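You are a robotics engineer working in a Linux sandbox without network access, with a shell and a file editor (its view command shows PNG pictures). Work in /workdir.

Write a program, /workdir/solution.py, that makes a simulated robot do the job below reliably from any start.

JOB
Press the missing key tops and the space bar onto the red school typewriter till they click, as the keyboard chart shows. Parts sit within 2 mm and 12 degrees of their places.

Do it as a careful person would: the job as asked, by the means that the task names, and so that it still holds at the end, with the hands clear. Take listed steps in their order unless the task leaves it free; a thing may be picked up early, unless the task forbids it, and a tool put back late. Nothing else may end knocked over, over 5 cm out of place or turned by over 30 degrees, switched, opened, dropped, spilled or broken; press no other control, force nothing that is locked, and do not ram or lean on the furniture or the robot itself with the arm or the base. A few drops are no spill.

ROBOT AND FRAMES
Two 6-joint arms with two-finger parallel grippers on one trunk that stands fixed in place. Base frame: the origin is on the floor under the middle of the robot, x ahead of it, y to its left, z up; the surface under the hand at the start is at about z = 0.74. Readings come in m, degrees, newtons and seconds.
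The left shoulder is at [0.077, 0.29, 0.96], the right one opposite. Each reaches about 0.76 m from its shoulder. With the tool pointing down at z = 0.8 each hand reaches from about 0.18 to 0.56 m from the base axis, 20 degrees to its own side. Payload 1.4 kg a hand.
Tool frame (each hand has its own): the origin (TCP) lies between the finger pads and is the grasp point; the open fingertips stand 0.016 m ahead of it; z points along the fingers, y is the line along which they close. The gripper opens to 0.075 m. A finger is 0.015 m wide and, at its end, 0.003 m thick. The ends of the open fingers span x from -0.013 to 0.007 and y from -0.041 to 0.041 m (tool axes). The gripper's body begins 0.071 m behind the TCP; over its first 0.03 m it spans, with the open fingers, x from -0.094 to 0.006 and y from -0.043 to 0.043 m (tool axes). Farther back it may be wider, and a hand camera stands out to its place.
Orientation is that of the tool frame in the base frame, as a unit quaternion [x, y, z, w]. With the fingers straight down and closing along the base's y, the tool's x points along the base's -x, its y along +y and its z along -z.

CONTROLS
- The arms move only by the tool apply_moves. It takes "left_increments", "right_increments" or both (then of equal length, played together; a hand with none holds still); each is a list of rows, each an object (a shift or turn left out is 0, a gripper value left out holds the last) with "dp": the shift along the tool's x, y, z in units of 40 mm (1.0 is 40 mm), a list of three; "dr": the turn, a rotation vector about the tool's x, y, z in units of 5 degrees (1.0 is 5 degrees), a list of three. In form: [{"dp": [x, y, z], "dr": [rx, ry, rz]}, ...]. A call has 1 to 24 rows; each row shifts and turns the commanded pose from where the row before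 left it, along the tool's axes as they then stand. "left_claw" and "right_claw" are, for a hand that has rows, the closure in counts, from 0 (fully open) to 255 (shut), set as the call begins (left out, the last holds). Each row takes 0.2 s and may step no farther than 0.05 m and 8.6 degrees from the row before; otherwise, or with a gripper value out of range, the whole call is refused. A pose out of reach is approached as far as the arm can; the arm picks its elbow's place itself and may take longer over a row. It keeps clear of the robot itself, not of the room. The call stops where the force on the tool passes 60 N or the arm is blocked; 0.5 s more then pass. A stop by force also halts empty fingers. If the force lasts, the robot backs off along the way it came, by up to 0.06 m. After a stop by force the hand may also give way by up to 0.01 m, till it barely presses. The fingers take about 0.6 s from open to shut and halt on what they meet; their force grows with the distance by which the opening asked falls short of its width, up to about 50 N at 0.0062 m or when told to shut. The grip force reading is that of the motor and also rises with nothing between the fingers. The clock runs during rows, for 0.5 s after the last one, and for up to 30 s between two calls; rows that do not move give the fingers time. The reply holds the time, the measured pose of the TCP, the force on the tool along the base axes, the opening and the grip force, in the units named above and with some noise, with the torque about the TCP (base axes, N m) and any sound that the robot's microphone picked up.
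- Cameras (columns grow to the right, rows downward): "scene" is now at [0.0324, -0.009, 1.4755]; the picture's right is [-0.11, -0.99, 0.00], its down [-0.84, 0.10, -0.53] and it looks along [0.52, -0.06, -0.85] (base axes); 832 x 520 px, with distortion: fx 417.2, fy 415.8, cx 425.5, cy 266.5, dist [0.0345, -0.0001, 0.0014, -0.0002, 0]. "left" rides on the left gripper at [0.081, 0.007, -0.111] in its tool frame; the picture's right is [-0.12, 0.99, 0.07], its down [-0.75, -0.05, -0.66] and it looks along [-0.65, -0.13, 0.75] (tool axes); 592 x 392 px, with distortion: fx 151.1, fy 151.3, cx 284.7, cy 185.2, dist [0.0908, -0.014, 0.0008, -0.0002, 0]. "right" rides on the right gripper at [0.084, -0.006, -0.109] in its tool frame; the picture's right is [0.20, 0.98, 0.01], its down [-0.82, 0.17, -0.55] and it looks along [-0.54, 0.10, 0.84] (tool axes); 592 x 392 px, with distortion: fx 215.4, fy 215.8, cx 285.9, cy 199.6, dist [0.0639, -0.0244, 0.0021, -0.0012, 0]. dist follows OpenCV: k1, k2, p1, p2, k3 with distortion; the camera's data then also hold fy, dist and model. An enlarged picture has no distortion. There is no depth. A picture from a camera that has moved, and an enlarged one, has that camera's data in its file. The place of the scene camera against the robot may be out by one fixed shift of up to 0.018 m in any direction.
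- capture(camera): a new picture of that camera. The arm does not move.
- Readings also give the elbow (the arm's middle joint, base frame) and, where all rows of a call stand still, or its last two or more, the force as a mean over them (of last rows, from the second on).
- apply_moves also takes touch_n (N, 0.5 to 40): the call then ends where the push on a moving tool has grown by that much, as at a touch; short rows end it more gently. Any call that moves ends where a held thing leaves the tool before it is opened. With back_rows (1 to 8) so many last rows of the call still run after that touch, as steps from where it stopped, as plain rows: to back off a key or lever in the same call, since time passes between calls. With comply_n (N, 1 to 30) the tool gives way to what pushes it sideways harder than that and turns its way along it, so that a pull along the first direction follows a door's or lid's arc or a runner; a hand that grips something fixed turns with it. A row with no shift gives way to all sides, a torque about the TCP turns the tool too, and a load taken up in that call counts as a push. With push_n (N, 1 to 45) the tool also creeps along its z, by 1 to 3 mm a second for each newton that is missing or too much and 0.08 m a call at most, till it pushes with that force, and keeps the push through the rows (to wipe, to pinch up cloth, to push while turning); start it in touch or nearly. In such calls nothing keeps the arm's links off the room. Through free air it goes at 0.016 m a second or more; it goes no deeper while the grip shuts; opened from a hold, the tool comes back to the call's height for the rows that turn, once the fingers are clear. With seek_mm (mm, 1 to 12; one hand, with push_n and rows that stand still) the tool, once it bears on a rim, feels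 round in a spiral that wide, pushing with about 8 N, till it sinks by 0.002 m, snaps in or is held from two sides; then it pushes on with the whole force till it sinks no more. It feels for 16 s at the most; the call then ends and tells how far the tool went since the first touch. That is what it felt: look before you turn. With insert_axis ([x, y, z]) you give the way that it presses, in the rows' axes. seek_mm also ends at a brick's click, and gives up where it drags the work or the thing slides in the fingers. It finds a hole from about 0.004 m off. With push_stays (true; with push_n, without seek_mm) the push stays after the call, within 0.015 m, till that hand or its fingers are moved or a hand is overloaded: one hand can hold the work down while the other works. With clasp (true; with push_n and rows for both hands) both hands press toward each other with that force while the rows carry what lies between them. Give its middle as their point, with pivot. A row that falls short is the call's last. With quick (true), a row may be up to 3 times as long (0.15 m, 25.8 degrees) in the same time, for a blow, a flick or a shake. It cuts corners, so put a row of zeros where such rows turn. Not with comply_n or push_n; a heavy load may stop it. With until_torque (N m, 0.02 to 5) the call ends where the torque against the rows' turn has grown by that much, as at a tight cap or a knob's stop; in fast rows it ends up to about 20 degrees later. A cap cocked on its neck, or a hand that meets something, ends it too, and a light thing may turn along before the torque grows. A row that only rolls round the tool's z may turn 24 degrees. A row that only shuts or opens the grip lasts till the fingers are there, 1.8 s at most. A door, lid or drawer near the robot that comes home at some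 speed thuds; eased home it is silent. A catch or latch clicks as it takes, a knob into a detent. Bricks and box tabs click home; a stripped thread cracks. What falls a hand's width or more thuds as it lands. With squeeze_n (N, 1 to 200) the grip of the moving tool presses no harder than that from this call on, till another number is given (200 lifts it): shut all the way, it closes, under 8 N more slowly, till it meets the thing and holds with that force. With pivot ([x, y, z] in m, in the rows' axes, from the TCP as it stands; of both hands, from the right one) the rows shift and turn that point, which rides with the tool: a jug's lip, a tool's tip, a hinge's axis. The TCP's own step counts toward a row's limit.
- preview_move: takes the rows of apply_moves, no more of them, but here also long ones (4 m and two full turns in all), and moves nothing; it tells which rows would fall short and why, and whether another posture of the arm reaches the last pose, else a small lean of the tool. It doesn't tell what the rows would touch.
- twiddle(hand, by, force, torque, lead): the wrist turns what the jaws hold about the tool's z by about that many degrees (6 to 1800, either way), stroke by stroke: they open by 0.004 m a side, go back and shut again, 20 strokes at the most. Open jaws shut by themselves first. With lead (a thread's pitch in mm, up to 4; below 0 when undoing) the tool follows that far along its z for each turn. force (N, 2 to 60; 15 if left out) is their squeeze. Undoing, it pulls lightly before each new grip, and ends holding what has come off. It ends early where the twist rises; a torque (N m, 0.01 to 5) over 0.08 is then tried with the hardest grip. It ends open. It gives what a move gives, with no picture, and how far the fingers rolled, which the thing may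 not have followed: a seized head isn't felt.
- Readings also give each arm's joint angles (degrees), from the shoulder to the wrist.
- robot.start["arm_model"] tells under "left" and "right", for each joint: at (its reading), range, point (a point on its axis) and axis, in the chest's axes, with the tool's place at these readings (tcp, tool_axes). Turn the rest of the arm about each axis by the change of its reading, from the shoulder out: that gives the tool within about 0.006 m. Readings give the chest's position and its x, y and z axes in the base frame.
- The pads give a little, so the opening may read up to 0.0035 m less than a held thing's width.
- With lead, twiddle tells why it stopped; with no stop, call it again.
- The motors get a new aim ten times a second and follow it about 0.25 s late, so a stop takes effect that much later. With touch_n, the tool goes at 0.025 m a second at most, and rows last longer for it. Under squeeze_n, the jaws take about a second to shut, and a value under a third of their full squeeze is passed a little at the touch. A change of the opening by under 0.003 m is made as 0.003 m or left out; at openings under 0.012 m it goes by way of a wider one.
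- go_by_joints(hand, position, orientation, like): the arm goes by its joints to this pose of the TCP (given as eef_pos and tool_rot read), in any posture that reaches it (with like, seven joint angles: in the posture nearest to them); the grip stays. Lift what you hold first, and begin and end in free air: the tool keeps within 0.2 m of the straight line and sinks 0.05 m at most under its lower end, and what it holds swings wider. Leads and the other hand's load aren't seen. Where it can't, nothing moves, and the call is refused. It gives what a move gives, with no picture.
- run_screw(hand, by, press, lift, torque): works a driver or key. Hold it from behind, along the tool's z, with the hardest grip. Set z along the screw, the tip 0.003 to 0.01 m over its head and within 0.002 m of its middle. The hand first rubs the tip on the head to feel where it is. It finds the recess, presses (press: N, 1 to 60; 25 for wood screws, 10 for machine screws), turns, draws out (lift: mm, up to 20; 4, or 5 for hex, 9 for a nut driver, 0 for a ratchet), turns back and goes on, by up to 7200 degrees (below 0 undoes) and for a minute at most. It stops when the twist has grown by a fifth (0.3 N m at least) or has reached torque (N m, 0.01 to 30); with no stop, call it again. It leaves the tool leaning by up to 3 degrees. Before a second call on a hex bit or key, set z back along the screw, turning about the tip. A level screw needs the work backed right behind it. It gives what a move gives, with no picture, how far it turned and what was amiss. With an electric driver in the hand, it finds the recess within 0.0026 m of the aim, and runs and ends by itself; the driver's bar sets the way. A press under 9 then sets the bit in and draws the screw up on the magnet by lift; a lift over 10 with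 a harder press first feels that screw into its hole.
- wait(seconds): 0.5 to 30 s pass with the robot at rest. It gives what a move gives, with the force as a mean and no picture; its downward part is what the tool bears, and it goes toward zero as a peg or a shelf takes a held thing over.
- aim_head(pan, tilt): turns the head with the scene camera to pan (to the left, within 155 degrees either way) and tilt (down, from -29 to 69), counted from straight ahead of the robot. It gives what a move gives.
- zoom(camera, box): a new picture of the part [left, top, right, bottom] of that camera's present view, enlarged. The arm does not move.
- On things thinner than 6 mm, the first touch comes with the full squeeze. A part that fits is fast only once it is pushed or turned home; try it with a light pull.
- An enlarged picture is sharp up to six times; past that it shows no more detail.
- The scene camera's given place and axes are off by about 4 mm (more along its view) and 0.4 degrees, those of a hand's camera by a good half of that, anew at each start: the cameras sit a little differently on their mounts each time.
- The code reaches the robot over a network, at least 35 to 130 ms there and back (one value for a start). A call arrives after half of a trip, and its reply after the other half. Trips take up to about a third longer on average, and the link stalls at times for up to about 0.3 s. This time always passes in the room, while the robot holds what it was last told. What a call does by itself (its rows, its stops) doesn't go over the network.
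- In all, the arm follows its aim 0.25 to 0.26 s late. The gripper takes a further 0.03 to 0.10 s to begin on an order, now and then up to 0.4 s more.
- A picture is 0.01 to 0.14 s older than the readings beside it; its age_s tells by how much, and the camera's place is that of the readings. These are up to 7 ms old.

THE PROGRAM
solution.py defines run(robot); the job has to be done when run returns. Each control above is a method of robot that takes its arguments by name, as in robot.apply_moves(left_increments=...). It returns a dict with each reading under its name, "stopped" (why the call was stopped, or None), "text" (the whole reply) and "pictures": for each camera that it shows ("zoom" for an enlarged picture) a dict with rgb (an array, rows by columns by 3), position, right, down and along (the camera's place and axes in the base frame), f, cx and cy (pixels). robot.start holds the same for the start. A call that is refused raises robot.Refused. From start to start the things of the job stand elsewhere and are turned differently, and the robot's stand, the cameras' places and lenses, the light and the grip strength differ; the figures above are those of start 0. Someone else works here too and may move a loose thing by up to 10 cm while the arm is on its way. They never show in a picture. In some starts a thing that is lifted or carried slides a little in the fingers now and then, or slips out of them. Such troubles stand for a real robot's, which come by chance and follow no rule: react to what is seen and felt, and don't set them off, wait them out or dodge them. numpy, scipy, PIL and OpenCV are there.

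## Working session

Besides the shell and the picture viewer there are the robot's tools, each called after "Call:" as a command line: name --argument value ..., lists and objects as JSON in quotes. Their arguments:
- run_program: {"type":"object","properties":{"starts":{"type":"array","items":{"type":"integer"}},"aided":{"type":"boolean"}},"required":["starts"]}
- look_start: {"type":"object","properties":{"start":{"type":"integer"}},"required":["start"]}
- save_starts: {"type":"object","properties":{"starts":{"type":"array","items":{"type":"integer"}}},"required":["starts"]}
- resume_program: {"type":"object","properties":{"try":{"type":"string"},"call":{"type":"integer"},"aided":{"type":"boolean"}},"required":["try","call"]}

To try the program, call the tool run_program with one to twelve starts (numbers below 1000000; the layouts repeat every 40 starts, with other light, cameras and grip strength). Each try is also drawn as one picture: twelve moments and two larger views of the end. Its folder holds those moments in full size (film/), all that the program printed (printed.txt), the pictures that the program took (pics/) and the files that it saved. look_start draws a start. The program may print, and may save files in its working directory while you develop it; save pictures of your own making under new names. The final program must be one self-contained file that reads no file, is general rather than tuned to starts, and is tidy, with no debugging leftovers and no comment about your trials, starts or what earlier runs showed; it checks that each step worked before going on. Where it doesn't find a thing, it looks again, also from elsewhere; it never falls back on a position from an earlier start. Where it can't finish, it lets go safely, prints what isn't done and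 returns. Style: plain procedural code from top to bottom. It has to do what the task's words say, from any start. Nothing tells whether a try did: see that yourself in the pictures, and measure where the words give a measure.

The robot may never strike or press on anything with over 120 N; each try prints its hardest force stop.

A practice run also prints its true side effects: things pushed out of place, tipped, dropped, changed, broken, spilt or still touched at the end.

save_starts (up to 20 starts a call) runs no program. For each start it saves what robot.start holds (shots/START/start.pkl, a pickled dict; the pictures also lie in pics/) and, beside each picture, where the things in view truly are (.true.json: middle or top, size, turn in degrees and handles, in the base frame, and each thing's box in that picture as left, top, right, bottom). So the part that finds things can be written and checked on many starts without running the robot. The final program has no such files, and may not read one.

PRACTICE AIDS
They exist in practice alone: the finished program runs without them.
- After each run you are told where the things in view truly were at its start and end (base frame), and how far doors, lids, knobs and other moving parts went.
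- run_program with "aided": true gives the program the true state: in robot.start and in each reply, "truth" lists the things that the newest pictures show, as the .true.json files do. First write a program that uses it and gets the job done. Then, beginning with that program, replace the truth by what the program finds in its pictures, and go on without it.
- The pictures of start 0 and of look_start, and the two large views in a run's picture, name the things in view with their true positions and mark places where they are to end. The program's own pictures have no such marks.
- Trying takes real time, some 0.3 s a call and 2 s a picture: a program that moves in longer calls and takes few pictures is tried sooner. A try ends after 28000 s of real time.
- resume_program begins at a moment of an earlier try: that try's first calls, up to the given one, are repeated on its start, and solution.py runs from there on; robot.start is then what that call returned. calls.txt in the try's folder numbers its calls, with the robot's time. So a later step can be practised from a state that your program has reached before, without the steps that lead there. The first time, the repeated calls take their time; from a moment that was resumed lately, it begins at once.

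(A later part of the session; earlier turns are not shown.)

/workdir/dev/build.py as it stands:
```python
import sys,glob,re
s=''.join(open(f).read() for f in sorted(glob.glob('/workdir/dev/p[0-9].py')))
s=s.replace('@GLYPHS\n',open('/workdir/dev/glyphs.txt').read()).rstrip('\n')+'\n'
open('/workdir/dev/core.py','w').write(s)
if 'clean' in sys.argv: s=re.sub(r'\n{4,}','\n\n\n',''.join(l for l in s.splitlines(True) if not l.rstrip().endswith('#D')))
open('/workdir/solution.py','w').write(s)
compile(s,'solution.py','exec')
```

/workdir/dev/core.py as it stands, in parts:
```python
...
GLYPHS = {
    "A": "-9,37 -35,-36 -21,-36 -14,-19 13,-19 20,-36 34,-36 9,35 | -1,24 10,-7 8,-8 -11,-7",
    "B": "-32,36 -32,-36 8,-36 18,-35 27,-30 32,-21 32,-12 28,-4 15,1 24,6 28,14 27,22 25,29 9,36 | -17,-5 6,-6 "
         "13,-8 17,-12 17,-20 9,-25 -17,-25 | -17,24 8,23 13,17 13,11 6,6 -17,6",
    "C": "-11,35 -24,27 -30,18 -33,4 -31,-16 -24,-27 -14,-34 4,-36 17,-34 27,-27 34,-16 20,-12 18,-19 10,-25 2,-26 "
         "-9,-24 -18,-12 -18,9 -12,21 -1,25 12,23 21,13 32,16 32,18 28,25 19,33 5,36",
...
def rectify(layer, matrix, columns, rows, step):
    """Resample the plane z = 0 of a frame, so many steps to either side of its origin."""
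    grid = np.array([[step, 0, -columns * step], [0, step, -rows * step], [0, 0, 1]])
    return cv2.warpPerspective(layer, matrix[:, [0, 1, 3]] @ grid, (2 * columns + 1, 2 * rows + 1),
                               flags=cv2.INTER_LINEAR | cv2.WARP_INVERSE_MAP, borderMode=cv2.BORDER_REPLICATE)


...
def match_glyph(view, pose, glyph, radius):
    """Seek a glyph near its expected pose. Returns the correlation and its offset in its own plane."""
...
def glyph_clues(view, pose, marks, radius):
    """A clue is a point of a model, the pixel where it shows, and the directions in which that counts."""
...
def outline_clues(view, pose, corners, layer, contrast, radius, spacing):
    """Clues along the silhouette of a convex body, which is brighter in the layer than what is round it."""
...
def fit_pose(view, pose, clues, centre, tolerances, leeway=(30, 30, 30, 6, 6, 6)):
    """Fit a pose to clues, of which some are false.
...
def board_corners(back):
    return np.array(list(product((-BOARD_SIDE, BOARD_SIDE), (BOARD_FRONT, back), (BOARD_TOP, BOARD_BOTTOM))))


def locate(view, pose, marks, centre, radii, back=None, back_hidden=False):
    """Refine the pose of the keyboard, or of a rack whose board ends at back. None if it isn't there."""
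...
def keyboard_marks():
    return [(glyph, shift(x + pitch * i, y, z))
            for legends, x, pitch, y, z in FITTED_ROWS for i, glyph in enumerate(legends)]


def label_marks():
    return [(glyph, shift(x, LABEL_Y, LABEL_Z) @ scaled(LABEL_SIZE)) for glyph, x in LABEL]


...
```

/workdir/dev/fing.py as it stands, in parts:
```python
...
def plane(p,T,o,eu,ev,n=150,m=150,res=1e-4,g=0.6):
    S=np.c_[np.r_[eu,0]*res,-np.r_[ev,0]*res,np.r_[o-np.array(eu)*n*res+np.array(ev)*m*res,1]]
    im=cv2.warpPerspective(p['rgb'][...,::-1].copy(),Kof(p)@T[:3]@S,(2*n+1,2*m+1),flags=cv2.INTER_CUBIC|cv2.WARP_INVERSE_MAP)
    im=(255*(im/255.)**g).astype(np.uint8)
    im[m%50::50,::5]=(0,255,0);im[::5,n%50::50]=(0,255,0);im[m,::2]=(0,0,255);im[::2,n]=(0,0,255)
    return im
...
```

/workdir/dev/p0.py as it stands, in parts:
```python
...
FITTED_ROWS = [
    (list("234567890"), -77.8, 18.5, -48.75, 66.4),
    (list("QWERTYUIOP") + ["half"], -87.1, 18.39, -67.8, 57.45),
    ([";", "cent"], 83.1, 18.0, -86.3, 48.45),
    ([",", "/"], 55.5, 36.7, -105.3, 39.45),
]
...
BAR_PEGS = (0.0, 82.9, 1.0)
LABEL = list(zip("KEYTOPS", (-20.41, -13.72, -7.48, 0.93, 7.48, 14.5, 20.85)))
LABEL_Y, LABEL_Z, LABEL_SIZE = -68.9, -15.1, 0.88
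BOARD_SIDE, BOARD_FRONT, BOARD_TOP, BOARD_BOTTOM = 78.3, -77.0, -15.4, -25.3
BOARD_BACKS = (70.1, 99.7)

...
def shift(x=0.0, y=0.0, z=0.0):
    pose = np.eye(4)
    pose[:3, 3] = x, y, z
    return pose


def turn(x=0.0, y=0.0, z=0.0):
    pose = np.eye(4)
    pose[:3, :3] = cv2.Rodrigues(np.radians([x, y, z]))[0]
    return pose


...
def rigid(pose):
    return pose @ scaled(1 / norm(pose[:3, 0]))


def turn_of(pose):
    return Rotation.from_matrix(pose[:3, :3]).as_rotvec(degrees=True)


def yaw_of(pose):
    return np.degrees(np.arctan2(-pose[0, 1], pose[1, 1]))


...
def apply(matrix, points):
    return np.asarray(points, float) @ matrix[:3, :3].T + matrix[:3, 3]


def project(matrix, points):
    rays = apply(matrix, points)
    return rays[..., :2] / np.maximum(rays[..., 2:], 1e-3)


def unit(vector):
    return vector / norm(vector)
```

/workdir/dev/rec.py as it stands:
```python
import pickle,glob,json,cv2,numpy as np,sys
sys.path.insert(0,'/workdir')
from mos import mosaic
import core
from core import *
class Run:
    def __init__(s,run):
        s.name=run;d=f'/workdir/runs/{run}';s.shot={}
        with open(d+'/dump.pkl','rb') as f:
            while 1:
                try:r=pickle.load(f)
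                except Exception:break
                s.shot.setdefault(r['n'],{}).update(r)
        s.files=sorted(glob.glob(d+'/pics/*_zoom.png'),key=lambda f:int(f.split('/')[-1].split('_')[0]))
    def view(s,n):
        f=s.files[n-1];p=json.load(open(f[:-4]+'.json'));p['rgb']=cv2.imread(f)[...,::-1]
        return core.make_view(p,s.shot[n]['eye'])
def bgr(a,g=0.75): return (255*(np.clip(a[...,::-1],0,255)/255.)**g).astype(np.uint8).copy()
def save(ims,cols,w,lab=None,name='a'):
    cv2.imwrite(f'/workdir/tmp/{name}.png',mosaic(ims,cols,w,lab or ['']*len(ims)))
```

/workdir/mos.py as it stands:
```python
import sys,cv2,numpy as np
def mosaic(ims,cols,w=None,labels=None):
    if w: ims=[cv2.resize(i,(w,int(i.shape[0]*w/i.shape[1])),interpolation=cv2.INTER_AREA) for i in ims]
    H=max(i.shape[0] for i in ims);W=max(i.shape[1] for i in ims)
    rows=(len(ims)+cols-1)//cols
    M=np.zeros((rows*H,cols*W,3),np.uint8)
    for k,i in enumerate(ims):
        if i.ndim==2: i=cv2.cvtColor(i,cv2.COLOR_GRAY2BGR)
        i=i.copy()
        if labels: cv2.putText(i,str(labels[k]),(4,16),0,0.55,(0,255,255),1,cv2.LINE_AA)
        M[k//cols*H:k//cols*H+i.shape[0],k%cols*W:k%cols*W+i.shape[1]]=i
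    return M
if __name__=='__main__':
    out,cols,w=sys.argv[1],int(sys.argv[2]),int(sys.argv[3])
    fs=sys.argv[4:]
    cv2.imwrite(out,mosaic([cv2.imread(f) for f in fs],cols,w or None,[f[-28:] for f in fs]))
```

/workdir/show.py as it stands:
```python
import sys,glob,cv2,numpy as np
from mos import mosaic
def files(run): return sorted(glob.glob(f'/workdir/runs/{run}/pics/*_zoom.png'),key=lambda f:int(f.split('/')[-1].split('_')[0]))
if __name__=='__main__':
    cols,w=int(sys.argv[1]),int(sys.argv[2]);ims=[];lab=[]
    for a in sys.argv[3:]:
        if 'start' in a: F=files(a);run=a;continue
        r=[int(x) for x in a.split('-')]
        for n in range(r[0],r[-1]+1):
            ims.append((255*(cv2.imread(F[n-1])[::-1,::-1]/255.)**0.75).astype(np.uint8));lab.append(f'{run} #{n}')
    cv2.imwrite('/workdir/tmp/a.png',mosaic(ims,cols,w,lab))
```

View /workdir/tmp/a.png

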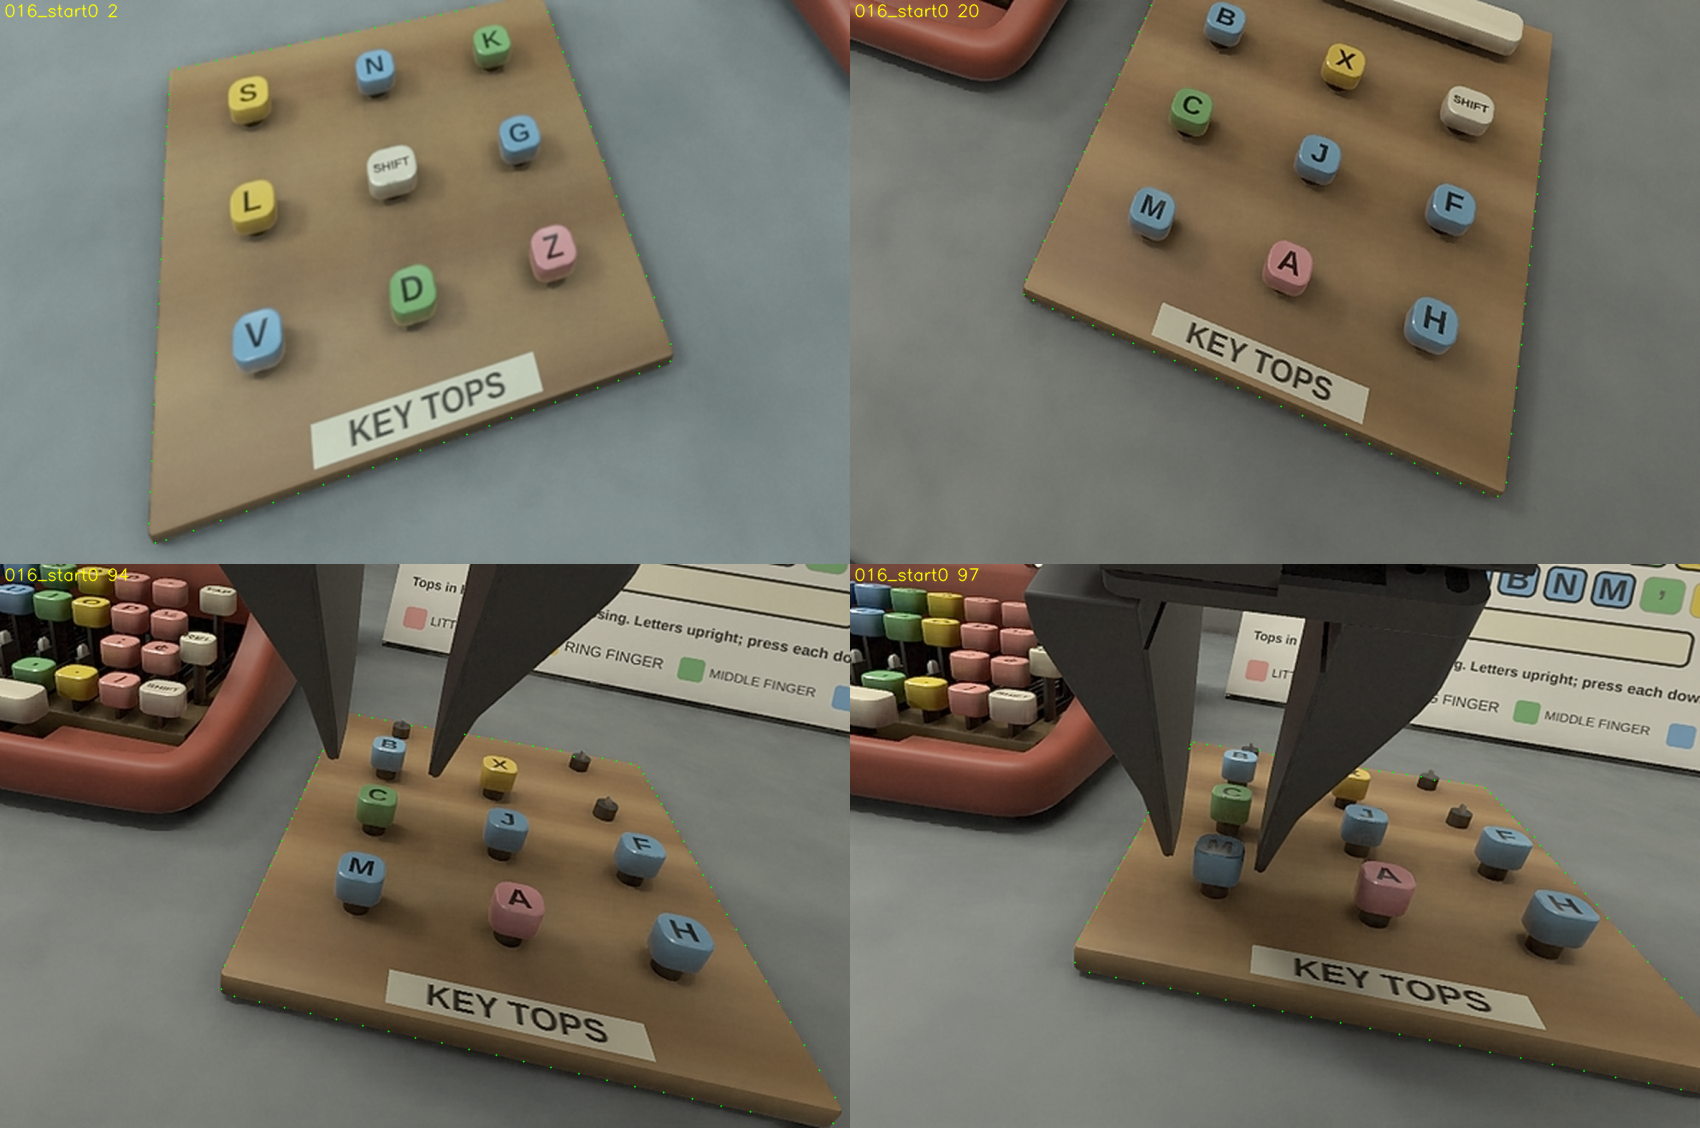

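```bash
cd /workdir/dev && grep -n -E "#(10[2-9]|11[0-9]|12[0-6]) " ../runs/016_start0/log.txt | cut -c1-170; cat > t2.py <<'E'
from rec import *
R=Run('016_start0')
for n in (40,72,85,91,103,106,107,108,109,110,117,124,188):
    s=R.shot[n]
    if 'prior' not in s: continue
    v=R.view(n);out=[]
    for g,p in keyboard_marks():
        sc,o=match_glyph(v,s['prior']@p,g,25)
        if sc>.72: out.append('%s(%.0f,%.0f)'%(g,o[0],o[1]))
    print(n,s['hand'],s['prior'][:3,3],turn_of(turn(z=88)@rigid(s['prior'])),s['pose'] is not None,' '.join(out))
E
python3 t2.py
```

```text
136: 131.2  approach 45 #102 (19, 19, 0, 0, 0.1) [1.0, -2.9, -5.2]
137: 132.8  align 20 [ 0.29 -1.72 -2.07] [-0.17 -0.3  -0.04] #103 (15, 15, 0, 0, 0.1) [1.0, -0.2, 1.2]
138: 132.8  held #104 13.7 0.0 [0. 0. 0.]
139: 134.1  align 7 [-1.94  0.26  0.13] [0.02 0.1  0.12] #105 (14, 14, 0, 0, 0.1) [1.9, 0.6, 0.5]
140: 135.1  align 7 [-0.86  0.42 -0.99] [ 0.21  0.16 -0.02] #106 (15, 15, 0, 0, 0.1) [-0.3, 0.2, 0.5]
141: 136.1  align 7 [ 0.59 -0.12 -0.38] [ 0.1   0.15 -0.05] #107 (15, 15, 0, 0, 0.1) [0.3, -0.0, -0.0]
143: 138.2  pushed [0.18 1.89 1.89] [0.71 0.08 0.02] [-0.6, -0.2, 1.2] 13.7 #108 (14, 14, 0, 0, 0.1) [0.0, -0.1, -0.4]
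145: 141.2   LOST #109 (0, 0, 0, 0, inf) None
147: 147.4  approach 35 #110 (7, 7, 51, 52, 0.05) [-2.9, 1.9, -0.5]
149: 148.7  align 10 [-0.17 -1.74  2.29] [0.38 0.08 0.01] #111 (8, 8, 47, 48, 0.05) [1.3, 1.2, 0.3]
150: 149.9  align 0 [-1.28 -0.38 -0.37] [-0.22  0.16  0.13] #112 (7, 8, 44, 45, 0.05) [0.4, 0.8, 0.6]
151: 150.8  align 0 [-1.04  1.45  0.42] [-0.05  0.13  0.14] #113 (7, 8, 44, 46, 0.05) [1.2, -0.3, 0.1]
152: 151.8  align 0 [-1.06 -0.98 -1.23] [-0.23  0.12  0.16] #114 (7, 8, 43, 44, 0.05) [0.7, 0.3, 0.4]
153: 152.7  align 0 [ 0.66 -0.26 -0.49] [0.12 0.05 0.03] #115 (7, 8, 45, 45, 0.05) [-0.2, 0.2, -0.1]
154: 154.3  gripped 13.7 14.78 14.3 [ 1.99 -0.32 13.85] [-0.5   0.43  0.01] #116 (4, 7, 44, 44, 0.05) [0.4, 0.1, -0.5]
155: 159.3   LOST #117 (1, 1, 0, 0, 22.46) None
156: 160.6   LOST #118 (3, 3, 0, 0, 0.52) None
159: 169.3  approach 35 #119 (4, 5, 58, 58, 0.09) [1.8, -5.3, -0.2]
161: 170.6  align 10 [-0.2   0.28  0.77] [0.28 0.1  0.06] #120 (4, 6, 55, 55, 0.09) [0.6, 0.6, 1.6]
162: 172.0  align 0 [-0.1   1.81  0.76] [ 0.37  0.11 -0.02] #121 (4, 5, 52, 53, 0.1) [1.2, -0.9, -0.5]
163: 172.9  align 0 [-0.17  0.44 -0.51] [-0.14  0.11  0.05] #122 (4, 5, 52, 53, 0.1) [0.5, 0.1, 0.2]
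164: 174.7  gripped 14.0 14.78 14.8 [ 1.89 -0.1  12.88] [ 0.15 -0.14  0.02] #123 (4, 5, 53, 54, 0.1) [-0.0, 0.1, 0.0]
165: 179.0   LOST #124 (1, 1, 0, 0, 22.0) None
166: 180.4   LOST #125 (3, 3, 0, 0, 4.7) None
170: 188.1  approach 35 #126 (1, 15, 80, 82, 0.14) [0.4, 0.1, -10.8]
40 left [537.35   9.76 744.27] [ 0.    0.   -5.04] True 5(-5,-24) 6(10,-22) 8(23,-20) 9(21,-19) 0(18,-18) I(24,-19) O(22,-18) P(20,-17) half(17,-16) ;(-9,4) cent(6,7)
72 right [520.57 -18.75 733.49] [0.  0.  0.3] True 2(23,24) 3(25,23) 5(-12,22) 6(9,21) 7(3,-3) Q(21,23) W(22,22) E(24,21) Y(8,20) I(13,-18)
85 right [540.34 -47.92 750.26] [-5.25  3.07 -1.2 ] True 4(7,-18) 5(5,-18) 6(4,-17) 7(2,-17) 8(-0,-17) 9(-2,-17) 0(-4,-17) E(20,19) R(7,-16) T(5,-16) Y(3,-16) U(2,-15) I(-0,-15) O(-2,-15) P(-4,-15) half(-6,-15) ;(-4,-13) cent(-6,-13) ,(-1,-11) /(-5,-11)
91 right [545.77 -40.41 747.5 ] [-0.13  3.23 -0.6 ] True 4(1,-1) 5(1,-1) 6(1,-0) 7(1,-0) 8(1,-0) 9(-18,-0) R(1,-0) T(1,-0) Y(1,-0) U(1,-0) I(1,-0) O(0,-0) ,(0,0) /(0,1)
103 right [542.24 -39.66 740.75] [-0.67  3.3  -0.57] True 2(-2,4) 3(-1,4) 4(-1,4) 5(-0,4) 6(-19,4) 8(1,4) 9(-18,4) W(-1,3) E(-1,3) R(-0,3) T(-0,3) Y(-19,4) P(2,3) half(2,3) ;(2,2) cent(2,2) ,(1,2) /(2,2)
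106 right [542.77 -42.85 742.36] [-0.68  3.33 -0.67] True 2(-2,3) 3(-2,2) 4(-1,3) 5(-10,3) 8(-0,2) 9(-19,2) W(-2,2) E(-1,2) R(-1,2) T(-1,2) Y(-19,3) I(0,22) P(0,2) half(0,1) ;(-0,1) cent(0,1) ,(-0,1) /(0,1)
107 right [542.93 -42.45 742.99] [-0.64  3.4  -0.61] True 2(1,-1) 3(1,-1) 4(1,-0) 5(0,-1) 6(-18,-1) 8(0,0) 9(-18,-0) W(1,-1) E(1,-1) R(1,-0) T(0,-0) Y(-18,1) P(0,0) half(0,0) ;(0,0) cent(0,0) ,(0,-0) /(0,0)
108 right [542.9  -42.85 742.87] [-0.64  3.31 -0.61] True 2(10,-1) 3(1,-2) 4(1,-2) 5(-9,-2) 8(0,-2) 9(-18,-2) W(1,-1) E(1,-1) R(1,-1) T(0,-1) Y(-18,-0) P(-0,-1) half(-0,-2) ;(-0,-1) cent(-0,-1) /(-0,-0)
109 right [542.73 -42.75 742.43] [-0.67  3.34 -0.56] False 2(17,19) 3(-1,19) 5(-16,18) 8(-6,18) ;(16,12)
110 left [404.78 268.05 761.25] [-4.68  3.12 -2.21] True 
117 left [517.6  -14.68 730.95] [-2.77  4.22  0.19] False 3(20,10) 5(14,12) 6(-1,-25) 8(-4,-9) 9(-23,-9) 0(8,23) T(5,10) I(19,15) O(10,18)
124 right [542.73 -42.75 742.43] [-0.67  3.34 -0.56] False 9(23,-24) 0(5,-24) I(2,7) ;(-10,8)
188 right [542.73 -42.75 742.43] [-0.67  3.34 -0.56] False 2(4,5) 3(-15,5) 7(25,-25) 8(24,-22) 9(24,-20) 0(23,-17) O(-10,-22) ;(-12,10)
```

```bash
cd /workdir/dev && sed -i 's/78.3, -77.0, -15.4, -25.3/78.3, -75.9, -15.4, -24.05/' p0.py && python3 build.py && cat > ba3.py <<'E'
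from rec import *
import sys
def adjust(obs,P,free,rounds=6):
    """obs: list of dict(v matrix,pose,clues=[(fn(P)->point,pixel,sense)])"""
    names=list(free)
    for it in range(rounds):
        H=np.eye(len(names))*1e-3;g=np.zeros(len(names));E=[]
        for o in obs:
            pts=np.array([c[0](P) for c in o['clues']],float);pix=np.array([c[1] for c in o['clues']]);S=np.array([c[2] for c in o['clues']])
            if 'D' not in o: o['D']=np.stack([np.array([c[0]({**P,k:P[k]+1}) for c in o['clues']],float)-pts for k in names],2)
            o['pose'],ag,d=fit_pose(o['v'],o['pose'],list(zip(pts,pix,S)),pts.mean(0),[2,.7] if it==0 else [.6])
            M=o['v'].matrix@o['pose'];sh=project(M,pts);e=(S@(sh-pix)[...,None])[...,0];o['e']=e
            sl=S@(M[:2,:3]-sh[...,None]*M[2,:3])/apply(M,pts)[:,2:,None]
            w=1/(1+(norm(e,axis=1)/.6)**2)
            A=(np.concatenate([sl,np.cross(pts[:,None],sl)/57],2)*w[:,None,None]).reshape(-1,6);B=((sl@o['D'])*w[:,None,None]).reshape(-1,len(names));r=(e*w[:,None]).ravel()
            Q=np.linalg.qr(A)[0];B=B-Q@(Q.T@B);r=r-Q@(Q.T@r);H+=B.T@B;g+=B.T@r;E+=list(norm(e,axis=1))
        dx=-np.linalg.solve(H,g)
        for k,d in zip(names,dx):P[k]+=d
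        print(it,np.median(E).round(3),np.percentile(E,90).round(3))
    sd=0.2*np.sqrt(np.diag(inv(H)))
    print(' '.join('%s=%.2f(%.2f)'%(k,P[k],s) for k,s in zip(names,sd)))
if __name__=='__main__':
    P=dict(py=41.4,side=78.3,front=-75.9,top=-15.4,bot=-24.05,b0=70.1,b1=99.7,ly=-68.9,lz=-15.1,oy=0,ox=0);P.update({'l%d'%i:x for i,(g,x) in enumerate(LABEL)})
    obs=[]
    for run in sys.argv[1:]:
        R=Run(run)
        ns=[n for n,s in R.shot.items() if s.get('back') and s['pose'] is not None]
        for n in ns[:25]+ns[25::2]:
            s=R.shot[n];v=R.view(n);parts=[(a,b) for a,b in s['parts'] if a in GLYPHS];hid=len(parts)<len(s['parts']) or n<8
            pose=locate(v,s['pose'],label_marks()+parts,s['centre'],(5,2.5),s['back'],hid)
            if pose is None: continue
            cl=[]
            for i,m in enumerate(label_marks()):
                for c in glyph_clues(v,pose,[m],2): cl.append((lambda P,i=i:(P['l%d'%i],P['ly'],P['lz']),c[1],c[2]))
            for m in parts:
                for c in glyph_clues(v,pose,[m],2): cl.append((lambda P,q=c[0]:(q[0],np.sign(q[1])*P['py'],0),c[1],c[2],m[0]))
            for c in outline_clues(v,pose,board_corners(s['back']),v.warmth,.1,2,7):
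                q=c[0]
                if hid and q[1]>60: continue
                cl.append((lambda P,q=q,b=s['back']:(np.sign(q[0])*P['side']+P['ox'] if abs(q[0])>78.29 else q[0],P['front'] if q[1]<-75.89 else P['b1' if b>80 else 'b0'] if q[1]>b-.01 else q[1],P['top'] if q[2]>-15.41 else P['bot'] if q[2]<-24 else q[2]),c[1],c[2]))
            obs.append(dict(v=SimpleNamespace(matrix=v.matrix),pose=pose,clues=cl))
    print(len(obs))
    adjust(obs,P,[k for k in P if k!='oy'])
    res={}
    for o in obs:
        for c,e in zip(o['clues'],o['e']):
            if len(c)>3: res.setdefault(c[3],[]).append(e)
    print({k:np.median(v,0).round(2).tolist() for k,v in res.items()})
E
time python3 ba3.py 016_start0; python3 ba3.py 016_start5
```

```text
79
0 0.079 0.425
1 0.065 0.347
2 0.064 0.314
3 0.065 0.304
4 0.065 0.303
5 0.065 0.301
py=41.37(0.01) side=78.28(0.02) front=-76.63(0.02) top=-15.53(0.02) bot=-23.31(0.03) b0=70.09(0.06) b1=98.69(0.08) ly=-69.02(0.02) lz=-15.22(0.02) ox=0.08(0.01) l0=-20.55(0.02) l1=-13.83(0.02) l2=-7.50(0.02) l3=0.82(0.02) l4=7.46(0.02) l5=14.47(0.02) l6=20.85(0.02)
{'N': [-0.07, -0.06], 'V': [0.08, 0.22], 'Z': [-0.12, -0.08], 'SHIFT': [0.2, 0.09], 'L': [0.4, -0.09], 'K': [0.0, -0.15], 'G': [0.33, 0.08], 'D': [-0.17, 0.36], 'S': [-0.42, -0.23], 'M': [0.07, -0.2], 'B': [0.04, -0.07], 'C': [-0.1, -0.09], 'X': [0.0, 0.05], 'J': [0.01, 0.02], 'H': [-0.52, -0.07], 'F': [-0.02, 0.04], 'A': [-0.03, 0.0]}
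67
0 0.084 0.332
1 0.067 0.247
2 0.067 0.247
3 0.066 0.249
4 0.067 0.248
5 0.066 0.248
py=41.43(0.01) side=78.57(0.02) front=-76.23(0.03) top=-15.99(0.03) bot=-23.81(0.04) b0=70.80(0.06) b1=100.50(0.08) ly=-68.98(0.02) lz=-15.27(0.03) ox=0.11(0.01) l0=-20.52(0.02) l1=-13.82(0.02) l2=-7.48(0.02) l3=0.83(0.02) l4=7.48(0.02) l5=14.50(0.02) l6=20.87(0.02)
{'N': [-0.14, -0.12], 'V': [-0.06, 0.26], 'Z': [-0.19, -0.02], 'SHIFT': [0.05, -0.03], 'L': [0.2, -0.08], 'K': [-0.0, -0.06], 'G': [0.21, -0.06], 'D': [-0.08, 0.05], 'S': [-0.11, 0.0], 'M': [-0.12, 0.17], 'B': [0.07, 0.0], 'C': [-0.05, 0.03], 'X': [0.0, -0.13], 'J': [-0.02, 0.01], 'H': [-0.29, -0.02], 'F': [-0.03, 0.09], 'A': [0.17, -0.01]}
real	0m4.534s
user	0m4.479s
sys	0m0.079s
```

```bash
cd /workdir/dev && python3 - <<'E'
import re
s=open('p0.py').read()
s=s.replace('78.3, -75.9, -15.4, -24.05','78.4, -76.4, -15.6, -23.55').replace('(70.1, 99.7)','(70.4, 99.6)').replace('-68.9, -15.1, 0.88','-69.0, -15.25, 0.88').replace('(-20.41, -13.72, -7.48, 0.93, 7.48, 14.5, 20.85)','(-20.53, -13.82, -7.49, 0.83, 7.47, 14.48, 20.86)')
open('p0.py','w').write(s)
E
python3 build.py; cat > t2.py <<'E'
from rec import *
for run,ns in (('016_start0',(3,21,40,85,102)),('016_start5',(3,8,9,10,11,12,50,51,52))):
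    R=Run(run)
    for n in ns:
        s=R.shot[n]
        if s.get('pose') is None: continue
        v=R.view(n);marks=[m for m in s['parts'] if m[0] in GLYPHS] if s['back'] else keyboard_marks()
        out={}
        for g,p in marks:
            for c,ls in (('pink','QAZ20P;/'),('yel','WSX39OL'),('grn','EDC48IK,'),('blu','RFV5TGB6YHN7UJM'),('wh',['SHIFT'])):
                if g in list(ls):
                    out.setdefault(c,[]).append(np.median(rectify(v.rgb,v.matrix@s['pose']@p,6,5,1).reshape(-1,3),0))
        if s['back']:
            out['board']=[np.median(rectify(v.rgb,v.matrix@s['pose']@shift(z=-15),60,60,1).reshape(-1,3),0)]
            out['table']=[np.median(rectify(v.rgb,v.matrix@s['pose']@shift(-100,z=-23),10,40,1).reshape(-1,3),0)]
        print(run,n,s['hand'],{k:np.median(x,0).astype(int).tolist() for k,x in out.items()})
E
python3 t2.py; grep -E "spot|found" ../runs/016_start5/log.txt | cut -c1-120; cd ..; python3 show.py 4 420 016_start0 1 4 9 14 19 22 27 32 37 016_start5 1 4 5
```

```text
016_start0 3 left {'board': [117, 99, 67], 'table': [107, 122, 121]}
016_start0 21 right {'board': [95, 73, 46], 'table': [74, 76, 70]}
016_start0 40 left {'pink': [220, 162, 149], 'yel': [219, 210, 69], 'grn': [122, 193, 123], 'blu': [124, 183, 228]}
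016_start0 85 right {'pink': [246, 167, 145], 'yel': [248, 225, 79], 'grn': [148, 205, 128], 'blu': [155, 206, 237]}
016_start0 102 right {'pink': [197, 128, 111], 'yel': [198, 171, 51], 'grn': [93, 135, 85], 'blu': [111, 152, 181]}
016_start5 3 left {'board': [120, 96, 71], 'table': [114, 123, 127]}
016_start5 8 left {'pink': [190, 130, 138], 'yel': [193, 165, 68], 'grn': [107, 155, 101], 'blu': [105, 149, 186]}
016_start5 11 right {'board': [98, 74, 53], 'table': [106, 107, 108]}
016_start5 12 right {'board': [97, 73, 53], 'table': [105, 107, 107]}
016_start5 50 right {'wh': [76, 69, 58], 'blu': [105, 131, 168], 'grn': [111, 158, 99], 'yel': [199, 163, 66], 'pink': [211, 133, 132], 'board': [119, 92, 67], 'table': [134, 130, 98]}
016_start5 51 right {'wh': [65, 58, 49], 'blu': [92, 115, 148], 'grn': [96, 137, 86], 'yel': [172, 143, 57], 'pink': [184, 116, 115], 'board': [104, 79, 58], 'table': [117, 114, 87]}
016_start5 52 right {'blu': [100, 124, 160], 'grn': [105, 149, 94], 'yel': [188, 155, 62], 'pink': [199, 126, 125], 'board': [114, 87, 63], 'table': [128, 123, 92]}
   5.2 spot #1 K [0.82, 0.78, 0.5, 0.5] [362.83 268.49] -87.26
   5.2 found #2 (0, 7, 62, 62, 0.21) [-1.1, -1.4, 7.5] [427.81 274.33 773.83] -85.84
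   5.2 spot #4 7 [0.76, 0.75, 0.74, 0.73] [509.07 -51.34] 81.52
   5.2 spot #6 E [0.69, 0.67, 0.64, 0.64] [512.82 -52.15] -93.04
   5.2 found #8 (20, 20, 0, 0, 0.46) [-11.3, -35.4, 3.4] [546.4  -33.01 747.21] -92.71
   5.2 spot #9 K [0.54, 0.54, 0.53, 0.53] [571.53 175.89] 64.52
  11.9 spot #10 K [0.86, 0.76, 0.47, 0.47] [ 362.7  -321.14] -87.26
  11.9 found #11 (0, 7, 64, 64, 0.19) [-0.6, -0.4, 4.7] [ 428.93 -315.51  768.99] -85.68
```

View /workdir/tmp/a.png

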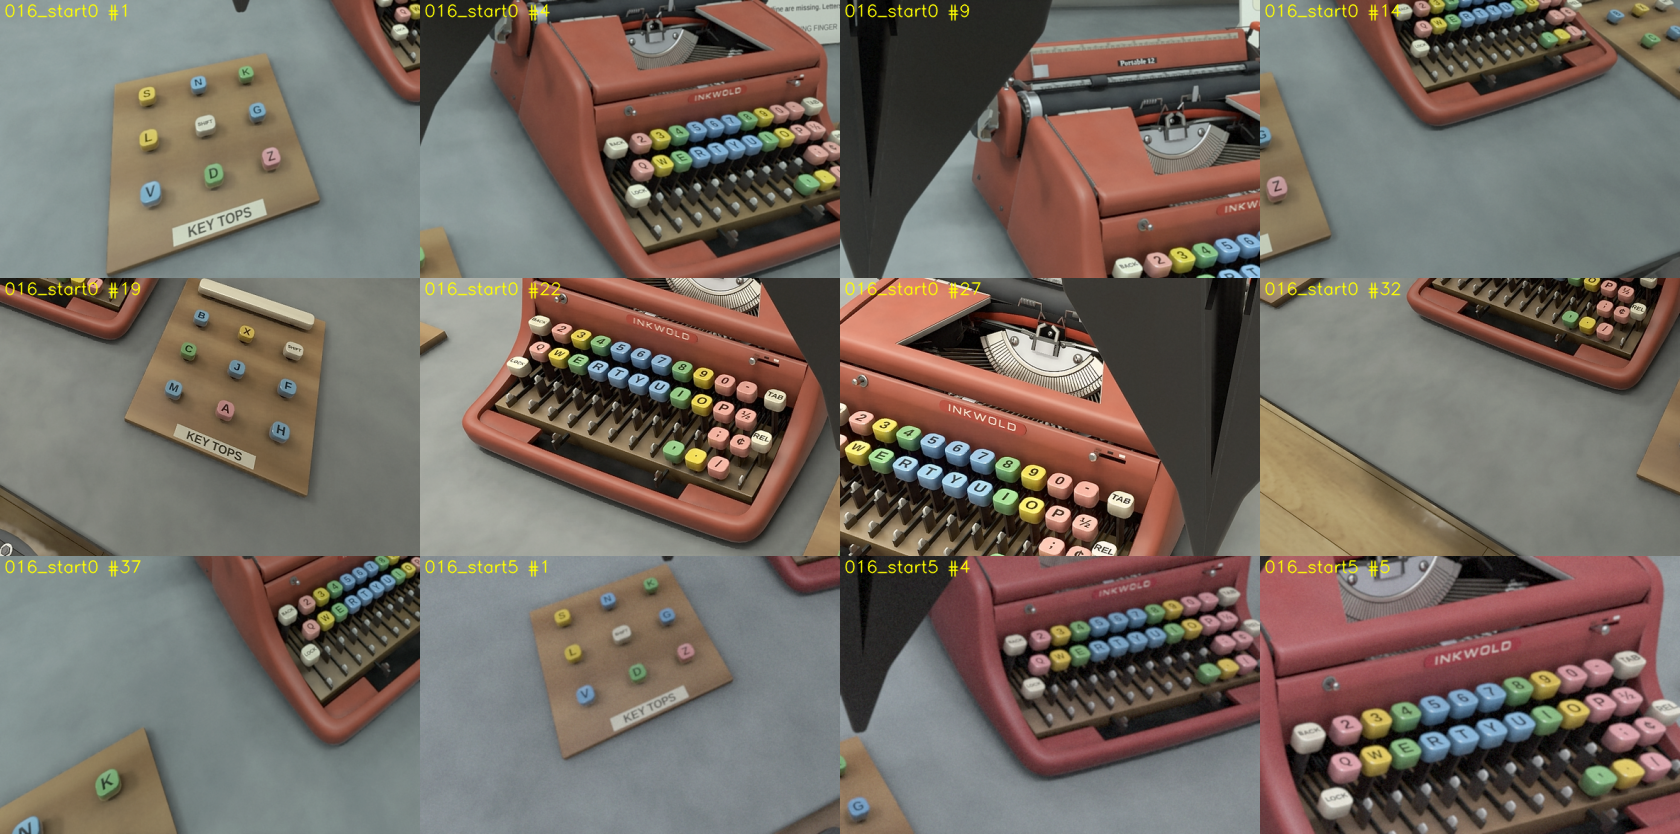

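```bash
cd /workdir/dev && cat > t2.py <<'E'
from rec import *
import time
COL={'2QAZ0P;/':(205,140,138),'3WSX9OL':(195,170,62),'4EDC8IK,':(105,155,98),'5RFV6TGB7YHNUJM':(110,150,185)}
def chroma(rgb):
    rgb=np.float32(rgb);return rgb@np.float32([[1,.5],[-1,.5],[0,-1]])/(rgb.sum(-1,keepdims=True)+30)
sheet=np.zeros((17,61,3),np.float32);sheet[:]=(150,65,60)
for legends,x,pitch,y,z in FITTED_ROWS[:2]:
    for i,g in enumerate(legends):
        c=next((v for k,v in COL.items() if g in k),(205,140,138));u=int(round((x+pitch*i+4)/3))+30;w=int(round((y+53)/3))+8
        sheet[max(w-3,0):w+4,max(u-3,0):u+4]=c
want=chroma(sheet)
for run,ns in (('016_start0',(1,4,9,14,19,22,27,32,37,109,117,124,188)),('016_start5',(1,4,5))):
    R=Run(run)
    for n in ns:
        t=time.time();v=R.view(n);lay=chroma(cv2.GaussianBlur(v.rgb,(0,0),2));found=[];plane=shift(450,0,800);count=80
        for yaw in np.arange(0,360,6):
            p=rectify(lay,v.matrix@plane@turn(z=yaw),count,count,3);p[::2,::2]+=.1
            sc=cv2.matchTemplate(p,want,cv2.TM_CCOEFF_NORMED);_,s,_,c=cv2.minMaxLoc(sc)
            x,y=(np.array(c)+[30,8]-count)*3
            found.append((s,plane@turn(z=yaw)@shift(x,y)))
        found.sort(key=lambda f:-f[0]);b=found[0][1];fl=max(s for s,p in found if p[:3,0]@b[:3,0]<0)
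        t=time.time()-t;guess=b@shift(4,53,-58);pose=locate(v,guess,keyboard_marks(),np.array([0,-60,60.]),(25,8,2.5))
        print(run,n,'%.2f flip %.2f'%(found[0][0],fl),b[:2,3],round(yaw_of(b)),'%.2fs'%t,locate.info,None if pose is None else apply(inv(guess)@pose,(0,-60,60))-(0,-60,60))
ims=[];lab=[]
for run in ('016_start0','016_start5'):
    R=Run(run)
    for n,s in R.shot.items():
        if 'held' in s and s['name'] in GLYPHS:
            v=R.view(n);ray=unit(apply(inv(s['held']),v.eye));F=turn(x=np.degrees(np.arctan2(-ray[1],ray[2])))
            im=bgr(rectify(v.rgb,v.matrix@s['held']@F@shift(y=-4),110,110,.125))[::-1].copy();cv2.drawMarker(im,(110,78),(0,255,0),0,6);ims.append(im);lab.append('%d %.2f'%(n,match_glyph(v,s['held'],s['name'],5)[0]))
save(ims,8,210,lab)
E
python3 t2.py; grep -h SEATED ../runs/016*/log.txt | cut -c1-70
```

```text
016_start0 1 0.55 flip 0.54 [271.4  -93.38] -108 0.15s (0, 0, 0, 0, inf) None
016_start0 4 0.80 flip 0.64 [444.  -6.] -90 0.14s (22, 22, 0, 0, 0.58) [ 27.36  18.59 -30.02]
016_start0 9 0.66 flip 0.60 [442.15 -17.27] -96 0.14s (5, 5, 0, 0, 7.78) None
016_start0 14 0.64 flip 0.57 [429.74  -8.16] 96 0.13s (3, 3, 0, 0, 8.52) None
016_start0 19 0.57 flip 0.56 [366.89 -85.14] -78 0.13s (1, 1, 0, 0, 22.74) None
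016_start0 22 0.85 flip 0.66 [513. -30.] -90 0.13s (24, 24, 0, 0, 0.34) [ 10.69 -15.21   7.84]
016_start0 27 0.83 flip 0.67 [513. -30.] -90 0.14s (20, 20, 0, 0, 0.42) [ 11.04 -15.66   8.19]
016_start0 32 0.57 flip 0.56 [ 465.02 -219.98] -30 0.14s (0, 0, 0, 0, inf) None
016_start0 37 0.76 flip 0.66 [465. -15.] -90 0.14s (15, 15, 0, 0, 0.81) [  9.26   8.63 -19.32]
016_start0 109 0.66 flip 0.65 [361.92 -63.14] -96 0.13s (0, 0, 0, 0, inf) None
016_start0 117 0.70 flip 0.65 [483. -60.] -90 0.13s (15, 15, 0, 0, 0.07) [  1.89 -13.97  -1.23]
016_start0 124 0.74 flip 0.63 [477. -72.] -90 0.14s (14, 14, 0, 0, 0.06) [  0.84 -17.43   1.38]
016_start0 188 0.71 flip 0.64 [477. -72.] -90 0.14s (16, 16, 0, 0, 0.06) [  0.2  -16.19   3.08]
016_start5 1 0.57 flip 0.56 [357.7  36.3] -108 0.14s (0, 0, 0, 0, inf) None
016_start5 4 0.83 flip 0.67 [507. -39.] -90 0.14s (24, 24, 0, 0, 0.57) [-3.29 -4.49 -4.21]
016_start5 5 0.81 flip 0.65 [503.55 -35.79] -96 0.14s (24, 24, 0, 0, 0.4) [ 0.69 -0.52 -4.25]
 117.4  SEATED SHIFT True 0.9 [-0.27  0.53  0.  ] #93 (16, 16, 0, 0, 0
 338.1  SEATED J True 0.98 [0.09 0.91 0.  ] #195 (22, 22, 0, 0, 0.06) 
 361.6  SEATED H True 0.95 [0.07 0.83 0.  ] #208 (19, 20, 0, 0, 0.07) 
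 391.3  SEATED G True 0.0 [0. 0. 0.] #224 (16, 18, 0, 0, 0.08) [-2.6, 
 419.1  SEATED F True 0.98 [0.19 0.9  0.  ] #239 (17, 19, 0, 0, 0.07) 
 446.9  SEATED D True 0.96 [-0.03  0.87  0.  ] #253 (16, 19, 0, 0, 0.1
 104.9  SEATED SHIFT True 0.88 [-0.23  0.59  0.  ] #60 (17, 17, 0, 0, 
 126.0  SEATED M True 0.5 [-0.08 -1.45  0.  ] #73 (18, 19, 0, 0, 0.11)
 156.0  SEATED N True 0.57 [-4.35  0.3   0.  ] #90 (17, 17, 0, 0, 0.09
 182.6  SEATED B True 0.95 [0.14 0.46 0.  ] #103 (17, 17, 0, 0, 0.1) [
 207.8  SEATED V True 0.97 [0.16 0.25 0.  ] #114 (16, 16, 0, 0, 0.09) 
 238.3  SEATED C True 0.94 [0.12 0.35 0.  ] #130 (16, 16, 0, 0, 0.11) 
 278.1  SEATED X False 0.55 [ 0.97 -4.56  0.  ] #144 (15, 15, 0, 0, 0.
 340.9  SEATED SHIFT False 0.0 [0. 0. 0.] #171 (15, 15, 0, 0, 0.19) [0
 365.8  SEATED L True 0.93 [0.27 0.86 0.  ] #185 (16, 20, 0, 0, 0.09) 
 390.0  SEATED K True 0.91 [0.07 0.67 0.  ] #196 (17, 21, 0, 0, 0.07) 
 438.4  SEATED G True 0.39 [-4.54 -2.86  0.  ] #220 (20, 23, 0, 0, 0.0
 473.9  SEATED D True 0.94 [0.17 2.43 0.  ] #235 (17, 18, 0, 0, 0.1) [
 494.1  SEATED S True 0.95 [0.03 0.56 0.  ] #245 (17, 19, 0, 0, 0.12) 
```

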